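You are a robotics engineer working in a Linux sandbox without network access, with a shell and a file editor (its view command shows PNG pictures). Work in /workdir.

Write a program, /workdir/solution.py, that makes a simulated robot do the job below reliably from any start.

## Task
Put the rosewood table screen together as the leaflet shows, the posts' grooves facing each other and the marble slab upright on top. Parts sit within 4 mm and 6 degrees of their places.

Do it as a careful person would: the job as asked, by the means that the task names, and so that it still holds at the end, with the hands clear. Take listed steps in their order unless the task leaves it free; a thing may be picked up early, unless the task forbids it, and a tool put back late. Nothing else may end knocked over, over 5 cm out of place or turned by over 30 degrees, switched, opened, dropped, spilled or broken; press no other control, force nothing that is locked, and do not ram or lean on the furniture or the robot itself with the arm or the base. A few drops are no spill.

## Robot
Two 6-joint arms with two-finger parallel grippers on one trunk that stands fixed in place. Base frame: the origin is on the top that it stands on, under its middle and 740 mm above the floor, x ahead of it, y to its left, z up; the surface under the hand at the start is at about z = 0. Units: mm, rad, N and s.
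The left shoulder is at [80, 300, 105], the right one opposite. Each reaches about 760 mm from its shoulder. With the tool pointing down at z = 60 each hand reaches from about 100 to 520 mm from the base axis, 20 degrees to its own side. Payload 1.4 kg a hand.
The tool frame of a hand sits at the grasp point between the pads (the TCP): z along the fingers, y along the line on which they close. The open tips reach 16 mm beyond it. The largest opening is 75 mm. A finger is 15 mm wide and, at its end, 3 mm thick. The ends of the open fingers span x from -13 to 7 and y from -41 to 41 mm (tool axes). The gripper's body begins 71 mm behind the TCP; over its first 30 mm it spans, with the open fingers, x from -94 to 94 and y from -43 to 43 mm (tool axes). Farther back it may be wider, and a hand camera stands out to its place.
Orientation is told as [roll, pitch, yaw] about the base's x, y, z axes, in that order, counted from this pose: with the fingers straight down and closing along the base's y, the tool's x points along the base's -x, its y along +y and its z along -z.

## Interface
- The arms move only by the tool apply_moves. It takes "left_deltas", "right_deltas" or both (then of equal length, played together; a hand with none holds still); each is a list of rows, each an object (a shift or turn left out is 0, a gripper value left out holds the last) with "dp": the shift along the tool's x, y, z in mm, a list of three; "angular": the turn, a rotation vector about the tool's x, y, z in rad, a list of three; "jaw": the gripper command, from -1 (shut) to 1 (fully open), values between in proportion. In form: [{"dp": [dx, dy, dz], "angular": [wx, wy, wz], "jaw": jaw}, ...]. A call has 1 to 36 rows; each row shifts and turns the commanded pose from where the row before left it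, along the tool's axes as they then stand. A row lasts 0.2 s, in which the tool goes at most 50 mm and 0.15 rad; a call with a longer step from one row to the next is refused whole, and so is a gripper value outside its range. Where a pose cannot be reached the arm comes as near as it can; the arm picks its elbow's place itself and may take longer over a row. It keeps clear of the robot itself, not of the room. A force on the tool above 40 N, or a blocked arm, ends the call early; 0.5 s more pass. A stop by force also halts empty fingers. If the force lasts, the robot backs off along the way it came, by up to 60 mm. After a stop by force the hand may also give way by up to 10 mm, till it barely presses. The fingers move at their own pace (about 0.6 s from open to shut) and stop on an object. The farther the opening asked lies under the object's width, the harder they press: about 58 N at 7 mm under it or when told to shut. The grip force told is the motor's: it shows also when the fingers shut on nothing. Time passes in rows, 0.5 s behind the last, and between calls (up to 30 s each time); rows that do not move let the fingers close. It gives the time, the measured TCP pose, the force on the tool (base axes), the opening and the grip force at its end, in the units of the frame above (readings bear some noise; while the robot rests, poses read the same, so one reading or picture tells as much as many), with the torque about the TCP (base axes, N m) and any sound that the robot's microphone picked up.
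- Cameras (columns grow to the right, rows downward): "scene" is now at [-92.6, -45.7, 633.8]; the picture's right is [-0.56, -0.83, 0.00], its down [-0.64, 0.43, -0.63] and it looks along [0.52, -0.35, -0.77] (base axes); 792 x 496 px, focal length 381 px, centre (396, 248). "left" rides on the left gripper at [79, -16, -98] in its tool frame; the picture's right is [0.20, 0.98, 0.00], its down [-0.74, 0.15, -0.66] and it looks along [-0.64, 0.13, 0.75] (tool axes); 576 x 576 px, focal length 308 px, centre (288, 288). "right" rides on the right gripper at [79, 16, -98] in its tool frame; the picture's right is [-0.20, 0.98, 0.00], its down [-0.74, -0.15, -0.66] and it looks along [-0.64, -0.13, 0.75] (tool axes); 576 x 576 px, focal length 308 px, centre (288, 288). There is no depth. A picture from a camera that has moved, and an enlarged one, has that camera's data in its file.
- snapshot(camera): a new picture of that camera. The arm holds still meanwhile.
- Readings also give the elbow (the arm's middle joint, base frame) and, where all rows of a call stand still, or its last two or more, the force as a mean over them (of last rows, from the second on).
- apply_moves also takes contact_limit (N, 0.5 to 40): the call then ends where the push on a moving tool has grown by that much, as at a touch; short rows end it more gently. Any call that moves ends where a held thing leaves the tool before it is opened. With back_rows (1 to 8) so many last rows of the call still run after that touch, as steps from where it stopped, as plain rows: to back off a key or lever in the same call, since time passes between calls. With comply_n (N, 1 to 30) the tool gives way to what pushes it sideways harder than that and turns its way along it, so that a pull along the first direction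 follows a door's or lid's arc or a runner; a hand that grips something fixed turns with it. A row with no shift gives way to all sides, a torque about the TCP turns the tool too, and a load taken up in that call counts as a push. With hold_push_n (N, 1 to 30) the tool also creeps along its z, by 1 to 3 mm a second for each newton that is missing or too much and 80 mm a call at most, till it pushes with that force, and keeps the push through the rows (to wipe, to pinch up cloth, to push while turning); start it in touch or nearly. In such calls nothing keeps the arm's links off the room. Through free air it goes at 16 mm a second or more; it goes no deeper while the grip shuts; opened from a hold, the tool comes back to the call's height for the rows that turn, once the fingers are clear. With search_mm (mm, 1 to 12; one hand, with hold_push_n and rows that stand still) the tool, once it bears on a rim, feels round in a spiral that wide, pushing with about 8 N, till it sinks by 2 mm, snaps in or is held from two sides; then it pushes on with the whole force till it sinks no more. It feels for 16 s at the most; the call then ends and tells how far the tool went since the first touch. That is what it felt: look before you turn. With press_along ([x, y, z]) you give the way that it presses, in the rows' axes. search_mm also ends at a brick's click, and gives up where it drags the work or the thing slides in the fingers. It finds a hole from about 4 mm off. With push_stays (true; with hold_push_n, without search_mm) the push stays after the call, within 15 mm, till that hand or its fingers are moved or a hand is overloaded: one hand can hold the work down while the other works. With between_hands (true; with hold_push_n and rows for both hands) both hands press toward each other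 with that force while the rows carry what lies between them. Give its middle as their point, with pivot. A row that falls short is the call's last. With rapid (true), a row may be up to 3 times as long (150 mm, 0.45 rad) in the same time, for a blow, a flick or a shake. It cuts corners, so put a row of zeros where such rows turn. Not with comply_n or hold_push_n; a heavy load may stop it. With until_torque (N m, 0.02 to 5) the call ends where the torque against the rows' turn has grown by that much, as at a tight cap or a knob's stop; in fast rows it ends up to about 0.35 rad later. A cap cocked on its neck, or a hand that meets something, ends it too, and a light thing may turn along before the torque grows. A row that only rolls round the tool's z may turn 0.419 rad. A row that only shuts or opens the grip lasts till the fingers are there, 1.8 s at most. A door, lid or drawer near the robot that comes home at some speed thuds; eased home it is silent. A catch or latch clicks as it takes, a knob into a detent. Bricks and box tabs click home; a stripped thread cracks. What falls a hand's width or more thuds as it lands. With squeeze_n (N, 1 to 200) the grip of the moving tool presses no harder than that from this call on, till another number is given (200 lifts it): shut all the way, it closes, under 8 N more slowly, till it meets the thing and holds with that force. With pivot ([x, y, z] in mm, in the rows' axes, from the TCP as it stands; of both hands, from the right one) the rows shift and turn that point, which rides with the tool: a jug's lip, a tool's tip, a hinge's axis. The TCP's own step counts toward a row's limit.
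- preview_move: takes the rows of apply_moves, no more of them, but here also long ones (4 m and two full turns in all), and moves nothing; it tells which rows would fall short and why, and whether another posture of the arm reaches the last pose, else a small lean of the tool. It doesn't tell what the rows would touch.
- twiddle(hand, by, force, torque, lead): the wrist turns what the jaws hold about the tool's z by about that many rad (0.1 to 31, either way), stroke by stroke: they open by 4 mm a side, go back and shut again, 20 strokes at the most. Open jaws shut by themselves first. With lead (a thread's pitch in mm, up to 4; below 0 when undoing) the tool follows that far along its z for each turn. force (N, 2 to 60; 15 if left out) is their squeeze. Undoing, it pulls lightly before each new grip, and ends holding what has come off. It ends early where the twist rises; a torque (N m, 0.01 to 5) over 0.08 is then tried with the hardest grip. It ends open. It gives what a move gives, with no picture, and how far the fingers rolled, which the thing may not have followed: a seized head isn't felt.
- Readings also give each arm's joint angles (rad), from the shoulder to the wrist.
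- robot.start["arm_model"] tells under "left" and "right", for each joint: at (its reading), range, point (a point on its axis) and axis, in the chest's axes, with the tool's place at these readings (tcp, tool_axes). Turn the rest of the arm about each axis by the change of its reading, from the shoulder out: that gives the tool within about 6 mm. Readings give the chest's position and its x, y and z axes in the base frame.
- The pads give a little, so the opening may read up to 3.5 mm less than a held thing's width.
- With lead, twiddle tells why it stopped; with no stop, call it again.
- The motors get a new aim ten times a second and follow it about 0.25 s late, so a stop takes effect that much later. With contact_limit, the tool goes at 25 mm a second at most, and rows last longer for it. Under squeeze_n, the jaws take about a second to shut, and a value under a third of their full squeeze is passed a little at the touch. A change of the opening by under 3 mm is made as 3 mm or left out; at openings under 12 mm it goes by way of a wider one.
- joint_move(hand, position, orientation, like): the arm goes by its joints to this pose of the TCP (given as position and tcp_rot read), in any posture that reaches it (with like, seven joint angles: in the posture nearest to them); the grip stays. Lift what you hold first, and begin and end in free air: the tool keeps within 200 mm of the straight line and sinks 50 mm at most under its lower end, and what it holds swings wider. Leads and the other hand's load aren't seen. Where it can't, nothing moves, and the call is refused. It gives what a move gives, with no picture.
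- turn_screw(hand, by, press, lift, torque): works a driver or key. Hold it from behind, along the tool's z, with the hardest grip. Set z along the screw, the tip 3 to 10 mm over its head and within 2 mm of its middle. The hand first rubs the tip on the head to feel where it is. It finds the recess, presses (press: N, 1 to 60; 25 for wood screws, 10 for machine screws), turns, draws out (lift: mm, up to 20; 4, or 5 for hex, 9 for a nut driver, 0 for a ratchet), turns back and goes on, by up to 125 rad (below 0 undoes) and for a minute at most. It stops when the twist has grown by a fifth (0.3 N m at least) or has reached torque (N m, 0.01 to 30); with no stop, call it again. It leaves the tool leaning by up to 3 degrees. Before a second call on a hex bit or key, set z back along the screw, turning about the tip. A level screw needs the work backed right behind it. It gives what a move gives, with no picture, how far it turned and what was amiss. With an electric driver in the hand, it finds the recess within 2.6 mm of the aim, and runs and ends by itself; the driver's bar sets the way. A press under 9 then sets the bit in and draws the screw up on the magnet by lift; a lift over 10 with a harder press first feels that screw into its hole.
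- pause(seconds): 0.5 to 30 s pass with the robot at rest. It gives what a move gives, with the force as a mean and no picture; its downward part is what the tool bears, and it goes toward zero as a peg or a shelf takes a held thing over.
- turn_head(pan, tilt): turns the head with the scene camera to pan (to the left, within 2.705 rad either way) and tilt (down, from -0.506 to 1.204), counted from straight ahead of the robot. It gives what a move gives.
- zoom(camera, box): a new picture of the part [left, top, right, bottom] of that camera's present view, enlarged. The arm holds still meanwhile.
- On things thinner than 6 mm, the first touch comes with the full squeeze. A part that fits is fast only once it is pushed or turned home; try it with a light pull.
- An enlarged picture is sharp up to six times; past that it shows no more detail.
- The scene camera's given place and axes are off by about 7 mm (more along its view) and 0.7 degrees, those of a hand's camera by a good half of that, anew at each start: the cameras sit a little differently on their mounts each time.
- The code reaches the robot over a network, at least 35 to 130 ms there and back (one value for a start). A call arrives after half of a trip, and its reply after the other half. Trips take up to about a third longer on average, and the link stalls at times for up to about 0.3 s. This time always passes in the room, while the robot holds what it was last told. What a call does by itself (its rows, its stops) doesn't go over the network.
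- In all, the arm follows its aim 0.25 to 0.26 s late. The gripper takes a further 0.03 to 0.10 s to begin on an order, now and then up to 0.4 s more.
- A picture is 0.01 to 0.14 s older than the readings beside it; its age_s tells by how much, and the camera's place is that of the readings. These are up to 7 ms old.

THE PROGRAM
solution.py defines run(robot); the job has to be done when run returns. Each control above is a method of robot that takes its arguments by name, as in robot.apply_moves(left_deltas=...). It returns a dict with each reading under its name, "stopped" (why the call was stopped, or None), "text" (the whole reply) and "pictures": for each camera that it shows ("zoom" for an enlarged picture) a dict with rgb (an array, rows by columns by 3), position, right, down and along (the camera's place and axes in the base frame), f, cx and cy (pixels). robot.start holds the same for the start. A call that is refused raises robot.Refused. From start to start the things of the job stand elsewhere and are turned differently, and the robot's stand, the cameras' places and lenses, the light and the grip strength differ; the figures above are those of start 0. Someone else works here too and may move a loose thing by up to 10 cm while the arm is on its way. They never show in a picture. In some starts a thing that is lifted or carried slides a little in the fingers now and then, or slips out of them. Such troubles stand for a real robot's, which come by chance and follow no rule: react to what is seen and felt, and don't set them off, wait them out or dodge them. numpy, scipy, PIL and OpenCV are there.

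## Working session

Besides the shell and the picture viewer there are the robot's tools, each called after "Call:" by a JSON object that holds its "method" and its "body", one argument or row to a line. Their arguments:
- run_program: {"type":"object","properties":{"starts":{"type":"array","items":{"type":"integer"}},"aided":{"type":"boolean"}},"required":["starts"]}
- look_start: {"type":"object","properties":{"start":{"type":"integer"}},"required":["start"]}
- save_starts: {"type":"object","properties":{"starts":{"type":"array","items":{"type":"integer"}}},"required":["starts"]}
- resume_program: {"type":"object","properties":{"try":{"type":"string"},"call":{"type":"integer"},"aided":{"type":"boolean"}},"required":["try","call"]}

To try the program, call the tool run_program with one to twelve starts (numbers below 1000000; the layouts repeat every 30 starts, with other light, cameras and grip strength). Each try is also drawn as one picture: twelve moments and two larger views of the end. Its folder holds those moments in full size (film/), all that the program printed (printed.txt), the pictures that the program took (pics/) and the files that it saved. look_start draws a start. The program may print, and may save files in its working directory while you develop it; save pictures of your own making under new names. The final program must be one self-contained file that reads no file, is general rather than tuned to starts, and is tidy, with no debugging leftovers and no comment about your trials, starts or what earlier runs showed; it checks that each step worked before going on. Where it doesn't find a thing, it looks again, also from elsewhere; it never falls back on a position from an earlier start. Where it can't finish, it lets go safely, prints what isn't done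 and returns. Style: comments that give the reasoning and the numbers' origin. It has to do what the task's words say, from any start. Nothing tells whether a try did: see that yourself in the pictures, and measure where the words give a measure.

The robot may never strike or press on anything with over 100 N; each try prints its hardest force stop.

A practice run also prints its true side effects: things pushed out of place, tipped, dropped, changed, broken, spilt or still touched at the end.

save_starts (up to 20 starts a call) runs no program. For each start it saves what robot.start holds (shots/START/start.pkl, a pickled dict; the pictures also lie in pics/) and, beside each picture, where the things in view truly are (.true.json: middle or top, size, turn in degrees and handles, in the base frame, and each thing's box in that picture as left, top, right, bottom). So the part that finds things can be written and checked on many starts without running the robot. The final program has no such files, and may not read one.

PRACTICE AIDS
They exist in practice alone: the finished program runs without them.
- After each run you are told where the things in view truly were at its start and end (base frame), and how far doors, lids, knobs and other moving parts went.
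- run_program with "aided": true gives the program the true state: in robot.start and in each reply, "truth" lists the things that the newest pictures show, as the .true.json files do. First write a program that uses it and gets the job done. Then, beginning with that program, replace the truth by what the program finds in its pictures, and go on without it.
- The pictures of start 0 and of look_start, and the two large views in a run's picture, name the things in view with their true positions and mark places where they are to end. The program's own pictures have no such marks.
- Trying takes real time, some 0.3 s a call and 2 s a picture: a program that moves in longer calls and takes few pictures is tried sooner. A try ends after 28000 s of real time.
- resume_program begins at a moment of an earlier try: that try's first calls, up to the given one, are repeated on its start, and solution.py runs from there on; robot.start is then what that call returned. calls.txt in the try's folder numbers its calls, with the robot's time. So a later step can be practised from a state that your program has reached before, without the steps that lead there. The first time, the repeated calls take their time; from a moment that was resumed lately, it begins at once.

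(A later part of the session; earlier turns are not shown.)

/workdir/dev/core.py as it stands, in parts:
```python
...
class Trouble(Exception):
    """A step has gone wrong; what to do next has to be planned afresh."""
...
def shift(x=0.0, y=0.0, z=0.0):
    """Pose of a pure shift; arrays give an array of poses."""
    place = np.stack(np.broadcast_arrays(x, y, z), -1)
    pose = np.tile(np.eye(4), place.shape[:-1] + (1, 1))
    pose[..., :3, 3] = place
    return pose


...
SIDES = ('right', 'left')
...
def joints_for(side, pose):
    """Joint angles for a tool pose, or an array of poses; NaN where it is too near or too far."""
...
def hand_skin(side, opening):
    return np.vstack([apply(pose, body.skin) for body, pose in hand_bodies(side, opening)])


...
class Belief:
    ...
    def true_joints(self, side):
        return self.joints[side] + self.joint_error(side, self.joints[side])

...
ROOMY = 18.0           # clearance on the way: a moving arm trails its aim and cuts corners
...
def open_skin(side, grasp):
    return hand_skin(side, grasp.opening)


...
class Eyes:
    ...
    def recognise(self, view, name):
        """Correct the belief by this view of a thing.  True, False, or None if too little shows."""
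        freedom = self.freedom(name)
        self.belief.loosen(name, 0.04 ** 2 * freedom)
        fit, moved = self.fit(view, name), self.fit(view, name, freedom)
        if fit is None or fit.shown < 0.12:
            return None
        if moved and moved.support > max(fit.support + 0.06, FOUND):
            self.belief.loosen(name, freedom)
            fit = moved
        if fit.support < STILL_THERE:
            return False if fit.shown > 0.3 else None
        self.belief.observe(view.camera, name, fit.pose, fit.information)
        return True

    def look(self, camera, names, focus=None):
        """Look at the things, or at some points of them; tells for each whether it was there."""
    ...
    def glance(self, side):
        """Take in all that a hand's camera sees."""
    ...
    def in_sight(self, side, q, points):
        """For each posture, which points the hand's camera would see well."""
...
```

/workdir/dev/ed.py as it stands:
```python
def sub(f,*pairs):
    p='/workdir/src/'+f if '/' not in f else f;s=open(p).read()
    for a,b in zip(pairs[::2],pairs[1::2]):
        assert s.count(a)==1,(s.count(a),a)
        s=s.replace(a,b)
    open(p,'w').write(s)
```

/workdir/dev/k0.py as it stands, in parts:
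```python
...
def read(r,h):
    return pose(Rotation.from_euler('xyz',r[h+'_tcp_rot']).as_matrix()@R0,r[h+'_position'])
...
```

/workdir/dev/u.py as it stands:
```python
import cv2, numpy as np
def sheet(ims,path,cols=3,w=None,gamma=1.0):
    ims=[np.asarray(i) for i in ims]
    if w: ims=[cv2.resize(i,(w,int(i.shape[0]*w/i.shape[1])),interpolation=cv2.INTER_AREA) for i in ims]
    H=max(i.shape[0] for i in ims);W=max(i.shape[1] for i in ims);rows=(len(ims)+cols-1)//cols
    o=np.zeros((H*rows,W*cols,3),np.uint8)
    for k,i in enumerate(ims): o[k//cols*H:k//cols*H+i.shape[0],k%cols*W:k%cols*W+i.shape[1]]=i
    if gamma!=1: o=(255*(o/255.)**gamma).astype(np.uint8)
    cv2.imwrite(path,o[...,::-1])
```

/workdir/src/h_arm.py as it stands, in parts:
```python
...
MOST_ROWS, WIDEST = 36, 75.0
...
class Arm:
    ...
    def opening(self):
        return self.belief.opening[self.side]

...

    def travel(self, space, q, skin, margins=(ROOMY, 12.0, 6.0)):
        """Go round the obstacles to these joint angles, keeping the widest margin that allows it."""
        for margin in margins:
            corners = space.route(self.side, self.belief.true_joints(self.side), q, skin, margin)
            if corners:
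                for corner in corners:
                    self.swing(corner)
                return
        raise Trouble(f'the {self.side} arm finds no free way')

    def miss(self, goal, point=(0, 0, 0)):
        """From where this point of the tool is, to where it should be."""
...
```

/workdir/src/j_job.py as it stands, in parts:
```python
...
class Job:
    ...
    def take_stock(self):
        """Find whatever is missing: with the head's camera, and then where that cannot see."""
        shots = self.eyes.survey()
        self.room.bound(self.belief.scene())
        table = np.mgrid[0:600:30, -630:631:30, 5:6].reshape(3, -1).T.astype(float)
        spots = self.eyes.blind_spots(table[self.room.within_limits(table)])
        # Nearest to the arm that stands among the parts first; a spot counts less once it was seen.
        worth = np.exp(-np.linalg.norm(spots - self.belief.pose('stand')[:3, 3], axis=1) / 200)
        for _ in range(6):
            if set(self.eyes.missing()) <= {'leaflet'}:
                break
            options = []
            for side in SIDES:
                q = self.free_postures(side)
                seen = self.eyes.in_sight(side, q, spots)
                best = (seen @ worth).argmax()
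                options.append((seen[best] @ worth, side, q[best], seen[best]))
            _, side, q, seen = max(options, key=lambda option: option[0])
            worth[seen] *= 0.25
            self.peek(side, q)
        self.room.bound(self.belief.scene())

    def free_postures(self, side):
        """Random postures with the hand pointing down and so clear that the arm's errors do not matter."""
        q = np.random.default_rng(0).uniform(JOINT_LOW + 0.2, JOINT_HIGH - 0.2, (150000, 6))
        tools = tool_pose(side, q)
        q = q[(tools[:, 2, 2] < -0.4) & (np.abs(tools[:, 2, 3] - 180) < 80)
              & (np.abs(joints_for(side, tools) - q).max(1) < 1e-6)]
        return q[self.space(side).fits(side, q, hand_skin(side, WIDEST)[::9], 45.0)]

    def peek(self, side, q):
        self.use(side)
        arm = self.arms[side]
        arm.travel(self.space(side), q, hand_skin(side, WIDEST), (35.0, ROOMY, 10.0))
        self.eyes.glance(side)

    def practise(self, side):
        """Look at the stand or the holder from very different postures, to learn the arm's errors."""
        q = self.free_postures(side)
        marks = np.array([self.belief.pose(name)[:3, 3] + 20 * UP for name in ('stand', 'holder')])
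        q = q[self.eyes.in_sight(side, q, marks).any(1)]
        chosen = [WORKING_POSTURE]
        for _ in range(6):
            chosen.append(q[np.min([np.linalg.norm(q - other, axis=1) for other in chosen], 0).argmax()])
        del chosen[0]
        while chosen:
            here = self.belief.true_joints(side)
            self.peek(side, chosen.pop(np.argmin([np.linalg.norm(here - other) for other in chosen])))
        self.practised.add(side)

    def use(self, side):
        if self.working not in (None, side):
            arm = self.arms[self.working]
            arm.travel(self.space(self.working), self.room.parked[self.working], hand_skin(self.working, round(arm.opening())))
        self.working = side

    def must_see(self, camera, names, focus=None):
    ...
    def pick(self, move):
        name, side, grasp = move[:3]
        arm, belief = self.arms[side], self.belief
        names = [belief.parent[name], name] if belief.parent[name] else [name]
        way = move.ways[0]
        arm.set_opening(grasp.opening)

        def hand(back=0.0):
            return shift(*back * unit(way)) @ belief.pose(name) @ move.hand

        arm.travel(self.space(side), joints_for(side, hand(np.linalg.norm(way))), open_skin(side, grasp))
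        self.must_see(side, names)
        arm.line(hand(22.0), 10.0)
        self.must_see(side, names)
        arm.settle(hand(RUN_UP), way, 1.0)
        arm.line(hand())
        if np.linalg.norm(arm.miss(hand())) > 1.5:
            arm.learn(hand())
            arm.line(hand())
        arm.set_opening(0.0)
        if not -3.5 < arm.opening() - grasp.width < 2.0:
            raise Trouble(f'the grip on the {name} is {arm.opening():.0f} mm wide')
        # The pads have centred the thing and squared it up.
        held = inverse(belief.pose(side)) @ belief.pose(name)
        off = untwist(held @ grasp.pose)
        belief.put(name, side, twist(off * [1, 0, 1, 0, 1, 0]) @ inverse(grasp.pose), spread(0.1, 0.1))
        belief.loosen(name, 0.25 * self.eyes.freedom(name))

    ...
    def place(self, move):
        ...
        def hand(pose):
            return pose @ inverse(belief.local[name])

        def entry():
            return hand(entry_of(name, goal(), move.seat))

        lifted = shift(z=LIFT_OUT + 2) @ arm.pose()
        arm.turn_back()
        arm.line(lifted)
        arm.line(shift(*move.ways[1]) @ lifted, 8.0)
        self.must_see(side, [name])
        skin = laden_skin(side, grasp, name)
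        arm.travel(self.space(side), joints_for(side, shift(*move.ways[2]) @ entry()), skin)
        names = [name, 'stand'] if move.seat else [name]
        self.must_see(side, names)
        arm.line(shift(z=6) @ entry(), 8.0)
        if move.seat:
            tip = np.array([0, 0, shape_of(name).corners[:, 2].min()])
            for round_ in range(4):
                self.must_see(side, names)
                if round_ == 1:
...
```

```bash
cd /workdir; cat dev/dbg.py dev/build.py dev/t5.py dev/so.py dev/ed.py dev/lay.py
```

```text
# ======================= development appendix =======================
import pickle as _pk, time as _tm, traceback as _tb, base64 as _b64, zlib as _zl, sys as _sys
np.set_printoptions(precision=1, suppress=True, linewidth=220)
_LOG = open('log.txt', 'w'); _S = dict(calls=0, n=0, t0=_tm.time(), truth=None, t=0, pics=0)
OPT = dict(overlay=True, maxsteps=99)
def L(*a): print(f"[{_S['calls']}]", *a, file=_LOG, flush=True)
def P(*a): print(*a, flush=True); L('##', *a)
def tw(T): return untwist(T) * [1, 1, 1, 1 / DEG, 1 / DEG, 1 / DEG]
class _Robot:
    def __init__(s, r): s.r = r; s.start = r.start; s.Refused = r.Refused
    def __getattr__(s, n):
        f = getattr(s.r, n)
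        def g(**k):
            _S['calls'] += 1; r = f(**k); _S['t'] = r.get('t', _S['t'])
            if n in ('zoom', 'snapshot'): _S['pics'] += 1
            if r.get('truth'): _S['truth'] = r['truth']
            if r.get('stopped'): P('STOP', n, r['stopped'][:200])
            _S['last'] = r if 'right_ft_force' in r else _S.get('last')
            for key in r:
                if 'sound' in key and r[key]: P('SOUND', r[key])
            return r
        return g
def _overlay(view, members, pose, others, text, size=400):
    edges, _ = visible_edges(view, members, pose, others)
    px = view.project(apply(pose, edges.points)); im = (255 * (view.rgb / 255) ** 0.7).astype(np.uint8)
    if len(px): lo = px.min(0) - 25; hi = px.max(0) + 25; c = (lo + hi) / 2; h = max(hi - lo) / 2
    else: c = view.size / 2; h = max(view.size) / 2
    s = size / (2 * h); M = np.array([[s, 0, size / 2 - s * c[0]], [0, s, size / 2 - s * c[1]]])
    im = cv2.warpAffine(im, M, (size, size), flags=cv2.INTER_CUBIC)
    for p, w in zip(px, edges.weights):
        q = M @ [*p, 1]; cv2.circle(im, (int(round(q[0])), int(round(q[1]))), 0, (0, 255, 0) if w == 1 else (0, 255, 255), 1)
    cv2.putText(im, text, (3, 12), 0, 0.42, (255, 255, 0), 1)
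    return im
_OV = []
def _wrap(cls, name):
    def deco(f):
        o = getattr(cls, name); setattr(cls, name, lambda s, *a, **k: f(o, s, *a, **k))
    return deco
@_wrap(Eyes, 'fit')
def _(o, s, view, name, *a, **k):
    f = o(s, view, name, *a, **k); _S.setdefault('fits', []).append((name, f, s.belief.relative(view.camera, name)[0], s.model(view, name))); return f
def _report(view, res):
    fits = _S.pop('fits', []); good = [x for x in fits if x[1]]
    if not good: return
    name, f, exp, (mem, oth) = max(good, key=lambda x: x[1].support - (0.06 if res != 'id' and x is not fits[0] else 0))
    txt = f"{len(_OV)} c{_S['calls']} {view.camera[0]} {name} {res} " + '/'.join(f'{x[1].support:.2f}' for x in good) + f' sh{f.shown:.2f}'
    L('  fit', txt, 'f', round(view.focal), tw(inverse(exp) @ f.pose))
    _OV.append(cv2.imencode('.jpg', _overlay(view, mem, f.pose, oth, txt)[..., ::-1], [1, 90])[1])
@_wrap(Eyes, 'recognise')
def _(o, s, view, name, *a, **k):
    _S.pop('fits', None); r = o(s, view, name, *a, **k); _report(view, r); return r
@_wrap(Eyes, 'view')
def _(o, s, *a, **k):
    _S['view'] = o(s, *a, **k); return _S['view']
@_wrap(Eyes, 'identify')
def _(o, s, *a, **k):
    _S.pop('fits', None); r = o(s, *a, **k); _report(_S['view'], 'id'); return r
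@_wrap(Arm, 'learn')
def _(o, s, goal):
    L('    learn miss', s.miss(goal), 'lead', s.lead * 1000); return o(s, goal)
@_wrap(Arm, 'line')
def _(o, s, goals, *a, **k):
    r = o(s, goals, *a, **k); g = np.reshape(goals, (-1, 4, 4))[-1]
    L('   line to', g[:3, 3], 'miss', s.miss(g), 'F', np.array(_S['last'][s.side + '_ft_force']), 'w', round(s.opening(), 1)); return r
@_wrap(Arm, 'settle')
def _(o, s, goal, back, tol, point=(0, 0, 0)):
    r = o(s, goal, back, tol, point); L('   settled', s.miss(goal, point), 'rot', tw(inverse(s.pose()) @ goal)[3:], 'F', np.array(_S['last'][s.side + '_ft_force'])); return r
@_wrap(Arm, 'swing')
def _(o, s, q):
    r = o(s, q); L('   swing', s.side, q.round(2).tolist(), 'err mrad', (q - s.belief.true_joints(s.side)) * 1000); return r
@_wrap(Arm, 'set_opening')
def _(o, s, w):
    r = o(s, w); L('   jaw', w, '->', s.opening()); return r
def _desc(m):
    h = m.goal @ m.grasp.pose
    return f"{m.name}:{m.side[0]} -> {m.seat or (m.goal[:2, 3].round().tolist(), round(np.degrees(np.arctan2(m.goal[1, 0], m.goal[0, 0]))))} tilt {np.degrees(np.arccos(min(1,-h[2, 2]))):.0f} drop {m.drop}"
@_wrap(Planner, 'next_move')
def _(o, s, *a, **k):
    t = _tm.time(); m = o(s, *a, **k)
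    P(f"c{_S['calls']} {_tm.time() - _S['t0']:.0f}s plan({_tm.time() - t:.0f}s)", m and _desc(m)); m and L('ways', m.ways); return m
@_wrap(Job, 'step')
def _(o, s):
    _S['n'] += 1
    if _S['n'] > OPT['maxsteps']: raise SystemError('max steps')
    _save(s, f"state_{_S['calls']}.pkl")
    for n, T in s.belief.scene().items(): L('  at', n, (T @ [*shape_of(n).centre, 1])[:3], 'rel', tw(s.belief.local[n]))
    return o(s)
class _Pk(_pk.Pickler):
    def persistent_id(s, o):
        if isinstance(o, _Robot): return 'robot'
        if isinstance(o, np.ndarray) and o.ndim == 3 and o.size > 300000: return 'img'
        if isinstance(o, type) and o.__name__ in globals() and globals()[o.__name__] is o and o.__module__ == Job.__module__: return 'cls' + o.__name__
def _dump(o):
    if isinstance(o, _Robot): return ('@robot',)
    if isinstance(o, Belief) and _S.get('inb'): return ('@belief',)
    if type(o).__name__ in ('Job', 'Belief', 'Arm', 'Eyes', 'View', 'Room'):
        return ('@obj', type(o).__name__, {k: _dump(v) for k, v in vars(o).items() if k not in ('rgb', 'channels', 'robot', 'belief', 'arms')})
    if isinstance(o, dict): return {k: _dump(v) for k, v in o.items()}
    return o
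def _load(o):
    if isinstance(o, tuple) and o and isinstance(o[0], str) and o[0] == '@obj':
        x = object.__new__(globals()[o[1]]); x.__dict__.update({k: _load(v) for k, v in o[2].items()}); return x
    if isinstance(o, dict): return {k: _load(v) for k, v in o.items()}
    return o
def _save(job, path):
    _pk.dump(dict(job=_dump(job), belief=_dump(job.belief), arms=_dump(job.arms), calls=_S['calls']), open(path, 'wb'))
def _restore(d, robot, job=None):
    d = _load(d); j = d['job']
    if job is not None: job.__dict__.update(vars(j)); j = job
    j.belief = d['belief']; j.arms = d['arms']; _S['calls'] = d['calls']
    for x in (j.eyes, *j.arms.values()): x.robot = robot; x.belief = j.belief
    j.eyes.arms = j.arms; j.robot = robot
    return j
STATE = None
_run = run
def run(robot):
    R = _Robot(robot)
    if STATE:
        d = _pk.loads(_zl.decompress(_b64.b64decode(STATE)))
        Job.__init__ = lambda s, r: _restore(d, r, s) and None
        Job.wake = Job.take_stock = lambda s: None
    try: _run(R)
    except Exception as e: P('EXC', repr(e)); L(_tb.format_exc()); print(''.join(_tb.format_tb(e.__traceback__)[-3:])[-600:])
    _pk.dump(_OV, open('ov.pkl', 'wb'))
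    P(f"end calls {_S['calls']} pics {_S['pics']} real {_tm.time() - _S['t0']:.0f}s sim {_S['t']:.0f}s")
import glob,sys,base64,zlib
src=''.join(open(f).read() for f in sorted(glob.glob('/workdir/src/[a-z]_*.py'))).rstrip()+'\n'
open('/workdir/dev/core.py','w').write(src)
if len(sys.argv)>1:
    extra=''
    for f in sys.argv[1:]:
        if f.endswith('.py'): extra+='\n'+open('/workdir/dev/'+f).read()
        elif f.endswith('.pkl'): extra+='\nSTATE=%r\n'%base64.b64encode(zlib.compress(open(f,'rb').read())).decode()
        elif '=' in f: extra+='\nOPT.update(%s)\n'%f
    open('/workdir/solution.py','w').write(src+extra)
import time,sys
from core import *
import k0,pickle;from lay import *
def world(s):
    r=pickle.load(open(f'/workdir/shots/{s}/start.pkl','rb'));P=poses(s)
    if 'post2' not in P: P['post2']=shift(280,-430,0)@turn(Z,1.5)@RESTS['post'][0]
    if 'leaflet1' not in P:
        c=P['stand'][:2,3];P['leaflet1']=shift({19:385,7:500,16:480,12:450,22:440}.get(s,470),c[1])@turn(Z,-np.pi/2)
    q={h:joints_for(h,k0.read(r,h)) for h in SIDES};parked={h:np.r_[q[h][0],PARKED[1:]] for h in SIDES}
    reach=np.vstack([apply(T,b.corners) for h in SIDES for qq in (q[h],parked[h]) for b,T in arm_bodies(h,qq,75)])
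    room=Room(parked,reach);room.bound(P)
    H=P['holder'];y0=H[1,3]+170
    if s!=27: room.clutter=[(np.array([[220,y0],[440,y0],[440,y0+180],[220,y0+180.]]),45)]
    return P,room
def desc(m):
    g=m.grasp.pose;h=m.goal@g;return f"{m.name}:{m.side[0]}"+(f">({m.goal[0,3]:.0f},{m.goal[1,3]:.0f},{np.degrees(np.arctan2(m.goal[1,0],m.goal[0,0])):.0f})" if not m.seat else '')+f"t{np.degrees(np.arccos(-h[2,2])):.0f}"+(f"d{m.drop}" if m.drop else '')
if __name__=='__main__':
  for s in map(int,sys.argv[1:]):
    P,room=world(s);standing={};filled=set();out=[];t=time.time();settled=False
    for it in range(22):
        if len(filled)==9: break
        pl=Planner(room,P,standing,filled);m=pl.next_move(settled,[])
        if m is None: out.append('STUCK');break
        out.append(desc(m));settled=True
        if m.name=='stand': P=pl.moved_to(m.goal).scene
        else:
            P={**P,m.name:m.goal}
            if m.seat:
                standing[m.seat]=m.name;L=inverse(P['stand'])@m.goal
                if min(gap(L,SEATS[m.seat]@y)[1] for y in SYMMETRIES[kind_of(m.name)])<.1: filled.add(m.seat)
    print(s,'%.0fs'%(time.time()-t),' '.join(out).replace('bracket','b').replace('post','p'),flush=True)
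import pickle,sys,glob,cv2
from u import sheet
d=glob.glob(f'/workdir/runs/{int(sys.argv[1]):03d}_*')[0];O=pickle.load(open(d+'/ov.pkl','rb'));idx=[]
for a in sys.argv[2:]:
    idx+=list(range(len(O)))[slice(*[int(x) if x else None for x in a.split(':')])] if ':' in a else [int(a)]
sheet([cv2.imdecode(O[i],1)[...,::-1] for i in idx],'/tmp/a.png',cols=4 if len(idx)>6 else 3)
def sub(f,*pairs):
    p='/workdir/src/'+f if '/' not in f else f;s=open(p).read()
    for a,b in zip(pairs[::2],pairs[1::2]):
        assert s.count(a)==1,(s.count(a),a)
        s=s.replace(a,b)
    open(p,'w').write(s)
import json,glob,numpy as np
def layout(s):
    out=[]
    for c in ('scene','right','left'):
        for t in json.load(open(f'/workdir/shots/{s}/pics/000_{c}.true.json'))['things']:
            if not any(o['name']==t['name'] and o['centre']==t['centre'] for o in out): out.append(t)
    return out
if __name__=='__main__':
    for s in range(30):
        L=layout(s);f=lambda n:' '.join('(%d,%d,%d)'%(t['centre'][0],t['centre'][1],t['yaw']) for t in L if t['name']==n)
        print(s,'S',f('screen stand'),'P',f('grooved post'),'R',f('cross rail'),'H',f('carved panel'),'L',f('leaflet'),'C',f('column plinth'))
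    print(sorted({t['name'] for s in range(30) for t in layout(s)}))
def poses(s):
    from core import shift,turn,X,Y,Z,DEG,SLOTS
    out={};n=0
    for t in layout(s):
        x,y,z=t['centre'];a=t['yaw']*DEG;k=t['name']
        if k=='screen stand': out['stand']=shift(x,y)@turn(Z,a)
        if k=='grooved post': n+=1;out[f'post{n}']=shift(x,y,9)@turn(Z,a)@turn(Y,-90*DEG)@shift(z=-53.5)
        if k=='cross rail': out['rail']=shift(x,y)@turn(Z,a)
        if k=='carved panel':
            out['holder']=H=shift(x,y)@turn(Z,a+90*DEG)
            for nm,T in SLOTS.items(): out[nm]=H@T
        if k=='leaflet' and y<200: out['leaflet1']=shift(x,y)@turn(Z,a)@shift(0,-96.5)
    return out
```

View /workdir/start0/pics/000_scene.png

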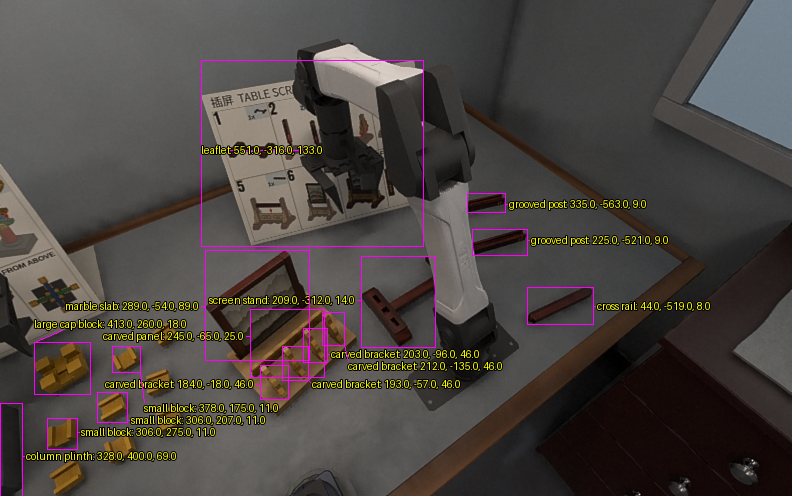

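```bash
cd /workdir/dev; python lay.py; ls ../runs/011_start20 ../runs/012_start20; cat ../runs/011_start20/printed.txt | tail -30
```

```text
0 S (209,-312,92) P (225,-521,76) (335,-563,73) R (44,-519,-98) H (245,-65,-76) L (551,-316,-104) C (328,400,-90)
1 S (229,-199,-82) P (340,-385,86) (280,-416,79) R (120,-441,80) H (218,48,-56) L (548,-311,-109) C 
2 S (247,-188,-143) P (194,-400,89) (252,-411,99) R (347,-389,-125) H (182,43,-96) L (511,-197,-89) C 
3 S (277,34,-122) P (159,-185,122) (256,-196,91) R (348,-186,62) H (323,266,-81) L (545,31,-82) C 
4 S (254,-291,137) P (141,-495,68) (324,-572,81) R (407,-563,-81) H (333,-48,-76) L (542,-257,-88) C (328,400,-90)
5 S (304,-107,171) P (335,-412,91) (200,-392,59) R (346,-259,-137) H (379,93,-83) L  C 
6 S (257,-329,-94) P (117,-469,63) (192,-515,86) R (539,-577,39) H (365,-90,-98) L (571,-257,-90) C (328,400,-90)
7 S (276,-239,75) P (172,-434,95) (274,-437,78) R (376,-465,63) H (209,12,-73) L  C 
8 S (273,-202,74) P (174,-445,62) (390,-440,94) R (116,-108,-68) H (355,44,-88) L (532,-305,-89) C 
9 S (201,-191,83) P (162,-377,84) (252,-406,81) R (394,-279,136) H (291,30,-108) L  C 
10 S (274,-70,-143) P (154,-277,82) (254,-309,113) R (15,-136,9) H (259,182,-118) L (543,-117,-84) C 
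11 S (231,22,23) P (154,-172,107) (229,-203,95) R (322,-226,-113) H (314,251,-77) L (507,-96,-99) C 
12 S (270,-301,-59) P (91,-466,80) (322,-556,85) R (415,-354,-98) H (206,-55,-92) L  C (328,400,-90)
13 S (317,-216,180) P (169,-403,62) (257,-445,100) R (408,-417,-69) H (224,-11,-118) L  C 
14 S (203,-232,-90) P (183,-470,58) (319,-338,101) R (314,-165,95) H (223,56,-71) L  C 
15 S (98,-145,-15) P (172,-324,92) (299,-407,72) R (300,-141,-69) H (164,58,-75) L (538,-214,-92) C 
16 S (229,-207,-101) P (178,-415,63) (284,-418,114) R (391,-548,-119) H (334,48,-57) L  C 
17 S (252,-267,-5) P (209,-461,70) (288,-456,91) R (444,-474,-22) H (169,-53,-66) L (504,-139,-95) C 
18 S (264,-325,-8) P (335,-556,95) (263,-510,85) R (210,-508,96) H (186,-68,-101) L (542,-345,-73) C (328,400,-90)
19 S (228,-339,-103) P (220,-556,84) (280,-549,91) R (323,-578,-90) H (284,-74,-104) L  C (328,400,-90)
20 S (357,-204,91) P (162,-416,76) (250,-424,67) R (414,-426,-99) H (345,23,-101) L  C 
21 S (215,-174,-116) P (148,-417,81) (213,-396,86) R (388,-161,84) H (264,63,-122) L (539,-264,-84) C 
22 S (273,-291,169) P (197,-535,91) (347,-566,104) R (11,-490,98) H (252,-73,-90) L  C (328,400,-90)
23 S (286,-218,25) P (160,-456,105) R (455,-483,-50) H (352,11,-119) L  C 
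24 S (243,-223,-96) P (140,-411,103) (258,-441,104) R (379,-343,91) H (312,19,-72) L  C 
25 S (185,-125,8) P (293,-397,103) (214,-405,87) R (262,-261,4) H (267,104,-75) L (472,-251,-96) C 
26 S (186,-96,-163) P (161,-315,67) (301,-298,97) R (353,-109,-76) H (233,142,-106) L (538,-167,-91) C 
27 S (281,94,-144) P (77,142,41) (86,-35,33) R (167,-97,-106) H (345,394,-113) L (499,-37,-131) C 
28 S (367,-204,-67) P (141,-373,85) (226,-451,68) R (355,-430,94) H (233,25,-74) L  C 
29 S (308,-342,-162) P (142,-475,113) (239,-540,92) R (377,-576,-60) H (232,-76,-90) L (587,-289,-93) C (328,400,-90)
['carved bracket', 'carved panel', 'column plinth', 'cross rail', 'grooved post', 'large cap block', 'leaflet', 'marble slab', 'screen stand', 'slotted holder', 'small block']
../runs/011_start20:
calls.txt
film
film.png
log.txt
ov.pkl
pics
printed.txt
solution.py
state_102.pkl
state_118.pkl
state_87.pkl

../runs/012_start20:
calls.txt
film
film.png
log.txt
ov.pkl
pics
printed.txt
solution.py
solution.py:2031: RuntimeWarning: invalid value encountered in arccos
  return f"{m.name}:{m.side[0]} -> {m.seat or (m.goal[:2, 3].round().tolist(), round(np.degrees(np.arctan2(m.goal[1, 0], m.goal[0, 0]))))} tilt {np.degrees(np.arccos(-h[2, 2])):.0f} drop {m.drop}"
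c87 82s plan(10s) stand:r -> ([320.0, -200.0], 165) tilt nan drop 0
c102 119s plan(12s) stand:r -> ([320.0, -200.0], 165) tilt nan drop 0
c118 142s plan(0s) post1:r -> post2 tilt 55 drop 0
EXC Trouble('the post1 is not where it was')
  File "solution.py", line 1943, in step
    self.pick(move)
    ~~~~~~~~~^^^^^^
  File "solution.py", line 1842, in pick
    self.must_see(side, names)
    ~~~~~~~~~~~~~^^^^^^^^^^^^^
  File "solution.py", line 1827, in must_see
    raise Trouble(f'the {name} is not where it was')

end calls 124 pics 72 real 147s sim 159s
```

```bash
cd /workdir/dev; cat > /tmp/e.py <<'EOF'
from ed import sub
sub('j_job.py',
"""            options = []
            for side in SIDES:
                q = self.free_postures(side)
                seen = self.eyes.in_sight(side, q, spots)
                best = (seen @ worth).argmax()
                options.append((seen[best] @ worth, side, q[best], seen[best]))
            _, side, q, seen = max(options, key=lambda option: option[0])
            worth[seen] *= 0.25
            self.peek(side, q)
""",
"""            options = []
            for side in SIDES:
                q = self.free_postures(side)
                merit = self.eyes.in_sight(side, q, spots) @ worth
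                options.append((merit.max(), side, q[np.argsort(-merit)]))
            _, side, q = max(options, key=lambda option: option[0])
            self.peek(side, q)
            worth[self.eyes.in_sight(side, self.belief.true_joints(side)[None], spots)[0]] *= 0.25
""",
"""    def peek(self, side, q):
        self.use(side)
        arm = self.arms[side]
        arm.travel(self.space(side), q, hand_skin(side, WIDEST), (35.0, ROOMY, 10.0))
        self.eyes.glance(side)
""",
"""    def peek(self, side, postures):
        \"\"\"Look from the first of the postures that the arm can get to.\"\"\"
        self.use(side)
        space = self.space(side)
        if any(self.arms[side].travel(space, q, hand_skin(side, WIDEST), (35.0, ROOMY)) for q in postures[:20]):
            self.eyes.glance(side)
""",
"""            self.peek(side, chosen.pop(np.argmin([np.linalg.norm(here - other) for other in chosen])))
""",
"""            nearest = chosen.pop(np.argmin([np.linalg.norm(here - other) for other in chosen]))
            self.peek(side, q[np.argsort(np.linalg.norm(q - nearest, axis=1))])
""",
"""            arm = self.arms[self.working]
            arm.travel(self.space(self.working), self.room.parked[self.working], hand_skin(self.working, round(arm.opening())))
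        self.working = side
""",
"""            opening = round(self.arms[self.working].opening())
            self.go(self.working, self.room.parked[self.working], hand_skin(self.working, opening))
        self.working = side

    def go(self, side, q, skin):
        if not self.arms[side].travel(self.space(side), q, skin, (ROOMY, 12.0, 6.0)):
            raise Trouble(f'the {side} arm finds no free way')
""",
"arm.travel(self.space(side), joints_for(side, hand(np.linalg.norm(way))), open_skin(side, grasp))",
"self.go(side, joints_for(side, hand(np.linalg.norm(way))), open_skin(side, grasp))",
"arm.travel(self.space(side), joints_for(side, shift(*move.ways[2]) @ entry()), skin)",
"self.go(side, joints_for(side, shift(*move.ways[2]) @ entry()), skin)")
sub('h_arm.py',
"margins=(ROOMY, 12.0, 6.0)):","margins):",
"""                return
        raise Trouble(f'the {self.side} arm finds no free way')
""","""                return True
        return False
""")
EOF
python - <<'EOF'
import sys;sys.path.insert(0,'/workdir/dev');exec(open('/tmp/e.py').read())
EOF
python build.py dbg.py maxsteps=8
```

```text
(no output)
```

Call:
{"method": "run_program", "body": {
  "starts": [24]
}}

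```text
start 24: the program ran to its end; ended at 166 s after 107 calls; force stops 0; side effects: screen post0 is still touched; picture: runs/013_start24/film.png
truly, at the start (base frame, mm): screen stand middle [243.0, -223.0, 14.0], turned -96.0 degrees; grooved post middle [140.0, -411.0, 9.0], turned 103.0 degrees; grooved post middle [258.0, -441.0, 9.0], turned 104.0 degrees; carved bracket middle [247.0, 62.0, 46.0], turned -162.0 degrees; carved bracket middle [260.0, 24.0, 46.0], turned -162.0 degrees; carved bracket middle [272.0, -14.0, 46.0], turned -162.0 degrees; carved bracket middle [284.0, -52.0, 46.0], turned -162.0 degrees; carved panel middle [312.0, 19.0, 25.0], turned -72.0 degrees; cross rail middle [379.0, -343.0, 8.0], turned 91.0 degrees; marble slab middle [355.0, 34.0, 89.0], turned -72.0 degrees; small block middle [378.0, 275.0, 11.0], turned 10.0 degrees; large cap block middle [413.0, 360.0, 18.0], turned -82.0 degrees; small block middle [388.0, 210.0, 11.0], turned -76.0 degrees; small block middle [306.0, 307.0, 11.0], turned -87.0 degrees; small block middle [306.0, 239.0, 11.0], turned -99.0 degrees; small block middle [306.0, 375.0, 11.0], turned -6.0 degrees
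truly, at the end (base frame, mm): screen stand middle [350.0, -173.0, 14.0], turned -15.0 degrees; grooved post middle [438.0, -192.0, 100.0], turned 164.0 degrees; grooved post middle [258.0, -441.0, 9.0], turned 104.0 degrees; carved bracket middle [247.0, 62.0, 46.0], turned -162.0 degrees; carved bracket middle [260.0, 24.0, 46.0], turned -162.0 degrees; carved bracket middle [272.0, -14.0, 46.0], turned -162.0 degrees; carved bracket middle [284.0, -52.0, 46.0], turned -162.0 degrees; carved panel middle [312.0, 19.0, 25.0], turned -72.0 degrees; marble slab middle [355.0, 34.0, 89.0], turned -72.0 degrees; leaflet middle [560.0, -119.0, 133.0], turned -83.0 degrees; slotted holder middle [308.0, 18.0, 11.0], turned -72.0 degrees; small block middle [306.0, 307.0, 11.0], turned -87.0 degrees; small block middle [238.0, 307.0, 11.0], turned 5.0 degrees; small block middle [306.0, 239.0, 11.0], turned -99.0 degrees; small block middle [306.0, 375.0, 11.0], turned -6.0 degrees; small block middle [238.0, 239.0, 11.0], turned -102.0 degrees
c41 46s plan(7s) stand:r -> ([340.0, -180.0], -15) tilt 0 drop 35
c53 76s plan(7s) stand:r -> ([340.0, -180.0], -15) tilt 0 drop 35
c69 97s plan(1s) post2:r -> post1 tilt 72 drop 0
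EXC Trouble('the post2 sticks 14 mm above its place')
  File "solution.py", line 2097, in _
    return o(s)
  File "solution.py", line 2000, in step
    return self.carry_stand(move) if move.name == 'stand' else self.place(move)
                                                               ~~~~~~~~~~^^^^^^
  File "solution.py", line 1957, in place
    raise Trouble(f'the {name} sticks {height:.0f} mm above its place')

end calls 107 pics 44 real 146s sim 166s
```

```bash
cd /workdir/runs/013_start24; awk -F'[][]' '$2>=41' log.txt | grep -v "  at " | cut -c1-170 | head -90
```

```text
[41]   fit 20 c41 r post2 id 0.67/0.44 sh0.56 f 842 [ 0.2  1.2 -1.5  0.8 -0.  -0.1]
[41] ## c41 46s plan(7s) stand:r -> ([340.0, -180.0], -15) tilt 0 drop 35
[41] ways [array([ 0.,  0., 40.]), None, None, array([ 0.,  0., 40.])]
[42]    swing right [-0.11, -0.07, 2.1, 1.21, 0.99, -1.53] err mrad [ 3.9 10.5 -1.8 -5.6 13.8  5.5]
[43]   fit 21 c43 r stand True 0.69/0.69 sh0.34 f 308 [ 0.2  0.7 -1.5  0.1 -0.1  0.1]
[43]   fit 22 c43 r holder True 0.68/0.68 sh0.72 f 308 [ 0.4 -0.2  0.9  0.2 -0.1 -0.1]
[43]   fit 23 c43 r post2 None 0.66/0.66 sh0.06 f 308 [-0.1 -0.2  0.  -0.  -0.   0. ]
[43]   fit 24 c43 r rail True 0.42/0.45 sh0.21 f 308 [-0.1  0.5 -0.1  0.  -0.  -0. ]
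[44]    swing right [0.69, -0.61, 2.09, 1.04, 0.74, -0.3] err mrad [-0.2 -2.9 -2.5 -0.4 -1.5 12.4]
[45]   fit 25 c45 r holder True 0.66/0.66 sh0.58 f 308 [-5.9  0.7  0.6  0.1  0.9 -0.2]
[46]    swing right [1.02, -0.73, 2.39, 0.85, -0.2, -1.79] err mrad [-2.4 -0.8  5.9 -9.3 -0.5  2. ]
[47]   fit 26 c47 r stand True 0.70/0.70 sh0.31 f 308 [ 0.2 -0.9 -0.5 -0.   0.  -0.4]
[47]   fit 27 c47 r holder True 0.66/0.66 sh0.65 f 308 [-0.3  0.2 -0.2 -0.1  0.3  0. ]
[47]   fit 28 c47 r post1 False 0.29/0.26 sh0.71 f 308 [ 0.2  2.8 -0.3  0.2  0.  -0. ]
[47]   fit 29 c47 r post2 True 0.41/0.42 sh0.51 f 308 [ 0.   0.3 -0.  -0.2 -0.  -0. ]
[47]   fit 30 c47 r rail None 0.76/0.78 sh0.11 f 308 [-1.6 -0.5  0.3 -0.   0.  -0.3]
[48]    swing right [0.99, 0.07, 1.39, 1.15, -0.1, 1.35] err mrad [ -3.1  16.1 -19.1   7.9   6.6   6.6]
[49]   fit 31 c49 r holder True 0.61/0.61 sh0.77 f 308 [ 0.7 -4.7 -1.6 -0.2  0.  -0.7]
[50]    swing right [1.59, -0.72, 2.65, 0.63, -0.58, 1.72] err mrad [ -2.9  -5.    8.5 -13.   -0.1  25.6]
[51]   fit 32 c51 r stand True 0.57/0.57 sh0.42 f 308 [-0.7 -0.2  0.1  0.   0.3  0.5]
[51]   fit 33 c51 r holder True 0.68/0.68 sh0.55 f 308 [-1.1 -0.   0.2 -0.2 -0.   0. ]
[52]    swing right [-0.42, -0.39, 2.16, 1.13, 0.45, 1.73] err mrad [  3.8   9.7  -7.   -0.9   3.6 -16.5]
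[53]   fit 34 c53 r stand True 0.72/0.73 sh0.66 f 308 [ 0.4 -0.9 -0.1 -0.4  0.2 -0.1]
[53]   fit 35 c53 r holder True 0.75/0.76 sh0.12 f 308 [-0.9  0.5 -0.4 -0.   0.1  0.3]
[53]   fit 36 c53 r post1 None 0.70/0.72 sh0.09 f 308 [ 0.  -0.   1.2  0.1  0.   0. ]
[53]   fit 37 c53 r rail True 0.74/0.74 sh1.00 f 308 [-2.8 -0.5 -0.   0.  -0.  -0. ]
[53] ## c53 76s plan(7s) stand:r -> ([340.0, -180.0], -15) tilt 0 drop 35
[53] ways [array([ 0.,  0., 40.]), None, None, array([ 0.,  0., 40.])]
[54]    jaw 33.6 -> 33.8
[55]    swing right [0.18, -0.38, 2.37, 1.15, -0.0, -1.86] err mrad [ 6.4  8.5 -0.3  0.2 -3.6 -4.5]
[56]   fit 38 c56 r stand True 0.67/0.67 sh0.66 f 423 [-0.9 -0.3  0.7  0.   0.2 -0.1]
[57]    line to [ 233.2 -225.5   47.3] miss [-0.9  0.2 -1.3] F [ 1.  -0.5  1.4] w 33.8
[58]   fit 39 c58 r stand True 0.65/0.65 sh0.64 f 384 [-0.3 -0.1  0.   0.   0.1  0. ]
[59]    settled [-0.7  0.2 -1.5] rot [ 0.4 -0.1  0.1] F [-0.1  0.4  1.9]
[60]    line to [ 233.2 -225.4   25.3] miss [-1.2  0.1 -2.4] F [0.  0.  1.1] w 33.8
[60]     learn miss [-1.2  0.1 -2.4] lead [0. 0. 0. 0. 0. 0.]
[61]    line to [ 233.2 -225.4   25.3] miss [ 0.7 -0.2  0.2] F [-0.4 -0.7  1.6] w 33.8
[62]    jaw 0.0 -> 17.7
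[64]    line to [ 336.8 -179.1   24.3] miss [-0.3 -0.8  0.3] F [1.8 0.1 1. ] w 17.7
[65]    line to [ 337.1 -178.4   24. ] miss [-0.2  0.   1.1] F [3.  0.4 3. ] w 17.7
[66]    jaw 33.6 -> 33.5
[67]    line to [ 337.1 -178.4   44. ] miss [1.8 1.4 3.5] F [ 1.1  0.6 -0.7] w 33.5
[68]    line to [ 337.1 -178.4   64. ] miss [1.8 0.7 2.9] F [ 0.   0.8 -2.4] w 33.5
[69]   fit 40 c69 r stand True 0.64/0.64 sh0.67 f 376 [ 1.1  0.2 -0.   0.2  0.1 -0.1]
[69] ## c69 97s plan(1s) post2:r -> post1 tilt 72 drop 0
[69] ways [array([ 0.,  0., 40.]), array([0., 0., 8.]), array([ 0.,  0., 16.]), array([-34.4,   9.8,  17.9])]
[70]    jaw 36 -> 36.7
[71]    swing right [0.33, 0.25, 1.63, 1.26, -0.01, -0.61] err mrad [  0.3   1.8 -19.5   6.8  -0.5  -0.4]
[72]    swing right [-1.18, 0.04, 2.14, 1.27, 0.05, -0.16] err mrad [ 3.6 -4.8  1.2  0.3  3.   1.6]
[73]   fit 41 c73 r post2 True 0.57/0.57 sh1.00 f 512 [-0.4  0.9  0.7  0.   0.1 -0.2]
[74]    line to [ 131.8 -434.4   45.5] miss [-0.1  0.5 -1.8] F [-0.6  0.2  1.5] w 36.7
[75]   fit 42 c75 r post2 True 0.56/0.57 sh1.00 f 488 [-0.1 -0.3  0.   0.  -0.1 -0.1]
[76]     learn miss [ 1.2  0.6 -1.8] lead [0. 0. 0. 0. 0. 0.]
[77]    settled [-0.8 -0.5 -0.1] rot [-0.1  0.2  0.3] F [-1.8  0.8  1. ]
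[78]    line to [ 132.  -434.4   23.5] miss [-0.9  0.3  0. ] F [-1.   0.8  1.8] w 36.7
[79]    jaw 0.0 -> 19.2
[80]    line to [ 132.9 -434.6   45.2] miss [1.3 0.1 2.6] F [-0.4  0.4 -2.1] w 19.2
[81]    line to [ 132.9 -434.6   53.2] miss [ 1.4 -1.   2.9] F [ 0.3 -2.9 -1.3] w 19.2
[82]   fit 43 c82 r post2 True 0.58/0.65 sh0.74 f 425 [ 0.5 -0.7  0.2 -0.2 -0.4 -0.7]
[83]    swing right [-1.18, -0.08, 1.9, 1.29, 0.05, -0.16] err mrad [ 10.3  -4.6 -14.1   6.  -10.1  -5.4]
[84]    swing right [0.61, -0.35, 2.15, 0.23, -0.83, -0.35] err mrad [  8.4  -8.3   6.1 -18.9 -13.    0.1]
[85]    swing right [0.61, -0.28, 2.47, -0.16, -0.83, -0.35] err mrad [ 4.3 15.  -1.3 -9.1 -7.5 -0. ]
[86]   fit 44 c86 r post2 True 0.48/0.52 sh0.75 f 308 [ 0.1  0.   0.1 -0.  -0.3 -0.3]
[87]    line to [ 402.6 -197.4  131.6] miss [ 0.1  1.5 -1.7] F [0.8 0.7 1.1] w 19.2
[88]   fit 45 c88 r post2 True 0.46/0.48 sh0.75 f 308 [-0.  -0.   0.   0.  -0.1 -0. ]
[89]     learn miss [ 0.5  0.8 -1.7] lead [0. 0. 0. 0. 0. 0.]
[90]     learn miss [-0.7  1.   0.6] lead [  3.2   8.7   4.6 -16.3  -4.6   5.2]
[91]     learn miss [ 1.  -2.7  0.1] lead [ 8.1  8.5 -2.6 -1.3 -9.3  1. ]
[92]     learn miss [-0.5 -0.  -0.6] lead [ -1.8   5.3   5.2 -16.   -3.7   5. ]
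[93]     learn miss [0.7 1.  0.2] lead [-3.3  3.1  3.4 -5.8  2.9  6.6]
[94]     learn miss [-0.6  0.5  0.8] lead [-2.8  6.   1.4 -8.9  5.   7.9]
[95]     learn miss [ 0.4  0.3 -0.5] lead [ 1.8  5.9 -4.3  2.6 -2.9  2. ]
[95]    settled [ 0.8  0.5 -0.4] rot [ 0.1 -0.2  0.2] F [-1.   0.6  1.3]
[96]   fit 46 c96 r post2 True 0.47/0.50 sh0.75 f 308 [-0.1  0.   0.   0.  -0.   0. ]
[96]   fit 47 c96 r stand None 0.79/0.79 sh0.07 f 308 [-2.  -3.1 -1.8 -0.5  0.4 -0.2]
[99]   fit 48 c99 s stand True 0.74/0.74 sh0.46 f 1183 [ 2.6 -2.9  0.1 -0.1  0.  -0.1]
[100]     learn miss [-0.2 -0.5  0.1] lead [ 2.9  9.4 -1.  -8.5 -6.4  0.7]
[101]     learn miss [ 0.1 -0.8  0.2] lead [ 1.7  7.8 -1.6 -4.7 -5.8  0.9]
[102]     learn miss [0.6 1.6 0.8] lead [-0.1  6.9 -1.6 -3.9 -6.7  1.6]
[103]     learn miss [-0.1 -1.4 -0.6] lead [ 2.7 10.1 -7.1 -2.  -6.4  2.6]
[104]    settled [ 0.3 -0.2  0.5] rot [0.1 0.1 0.1] F [-1.1  0.1  0.1]
[105]   fit 49 c105 r post2 True 0.46/0.50 sh0.75 f 308 [ 0.   0.1  0.   0.  -0.   0. ]
[105]   fit 50 c105 r stand None 0.83/0.84 sh0.09 f 308 [-2.1 -2.2 -1.7 -0.5  0.4 -0. ]
[106]    line to [ 403.6 -201.3  109.9] miss [-1.5 -0.1 -6. ] F [-1.7 -0.1  3.6] w 19.2
[107]    line to [ 403.6 -201.3   95.5] miss [ -7.2  -0.5 -18.3] F [-0.5 -0.5  4.6] w 19.2
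[107] ## EXC Trouble('the post2 sticks 14 mm above its place')
[107] Traceback (most recent call last):
[107] ## end calls 107 pics 44 real 146s sim 166s
```

View /workdir/runs/013_start24/film.png

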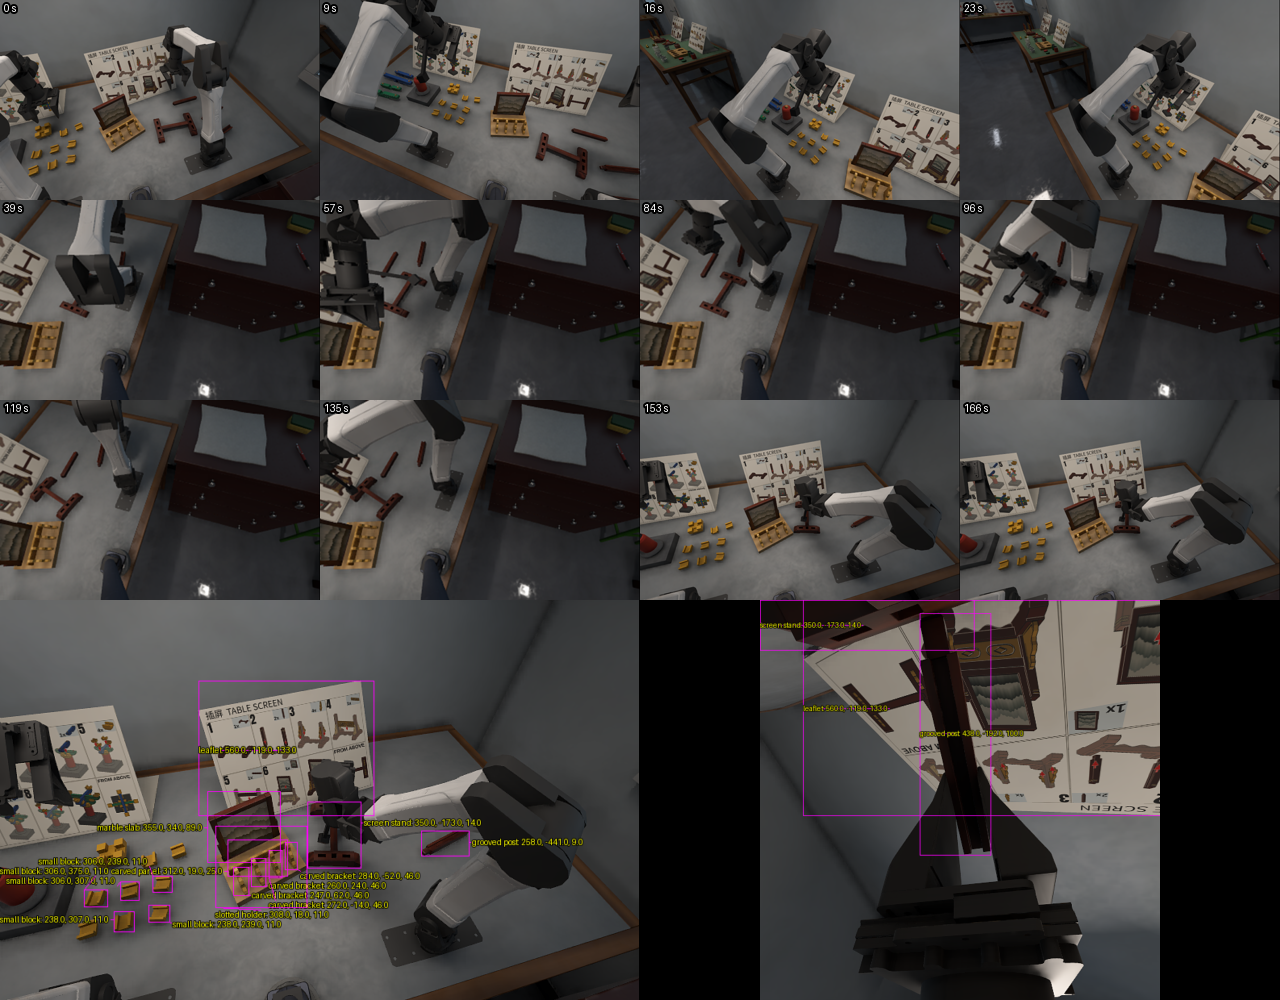

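```bash
cd /workdir/dev; python so.py 13 40 43 44 46 47 48 49 50; grep " at " ../runs/013_start24/log.txt | tail -12
```

```text
[69]   at holder [299.2  11.5  10.4] rel [302.6  12.6  -0.    0.    0.   17.5]
[69]   at bracket1 [275.1 -59.   45.1] rel [-48.  -60.   20.8   0.    0.    0. ]
[69]   at bracket2 [263.  -20.9  45.1] rel [-48.  -20.   20.8   0.    0.    0. ]
[69]   at bracket3 [251.   17.3  45.2] rel [-48.   20.   20.8   0.    0.    0. ]
[69]   at bracket4 [239.   55.4  45.2] rel [-48.   60.   20.8   0.    0.    0. ]
[69]   at panel [302.6  12.6  25.2] rel [ 0.  0.  6.  0.  0. 90.]
[69]   at slab [346.9  26.4  88.5] rel [46.4  0.   6.   0.   0.  90. ]
[69]   at leaflet1 [ 566.3 -125.6  132.5] rel [ 470.4 -136.3    0.    -0.    -0.   -83.6]
[69]   at stand [ 341.5 -179.7   13.8] rel [ 341.5 -179.7   -0.     0.     0.   -15.8]
[69]   at rail [ 368.3 -352.1    8. ] rel [ 368.3 -352.1   -0.     0.    -0.    90.1]
[69]   at post1 [ 245.8 -446.7    9. ] rel [ 233.3 -394.7    9.    79.1  -62.4   79. ]
[69]   at post2 [ 128.  -416.2    9. ] rel [ 116.  -364.     9.    78.7  -62.7   78.7]
```

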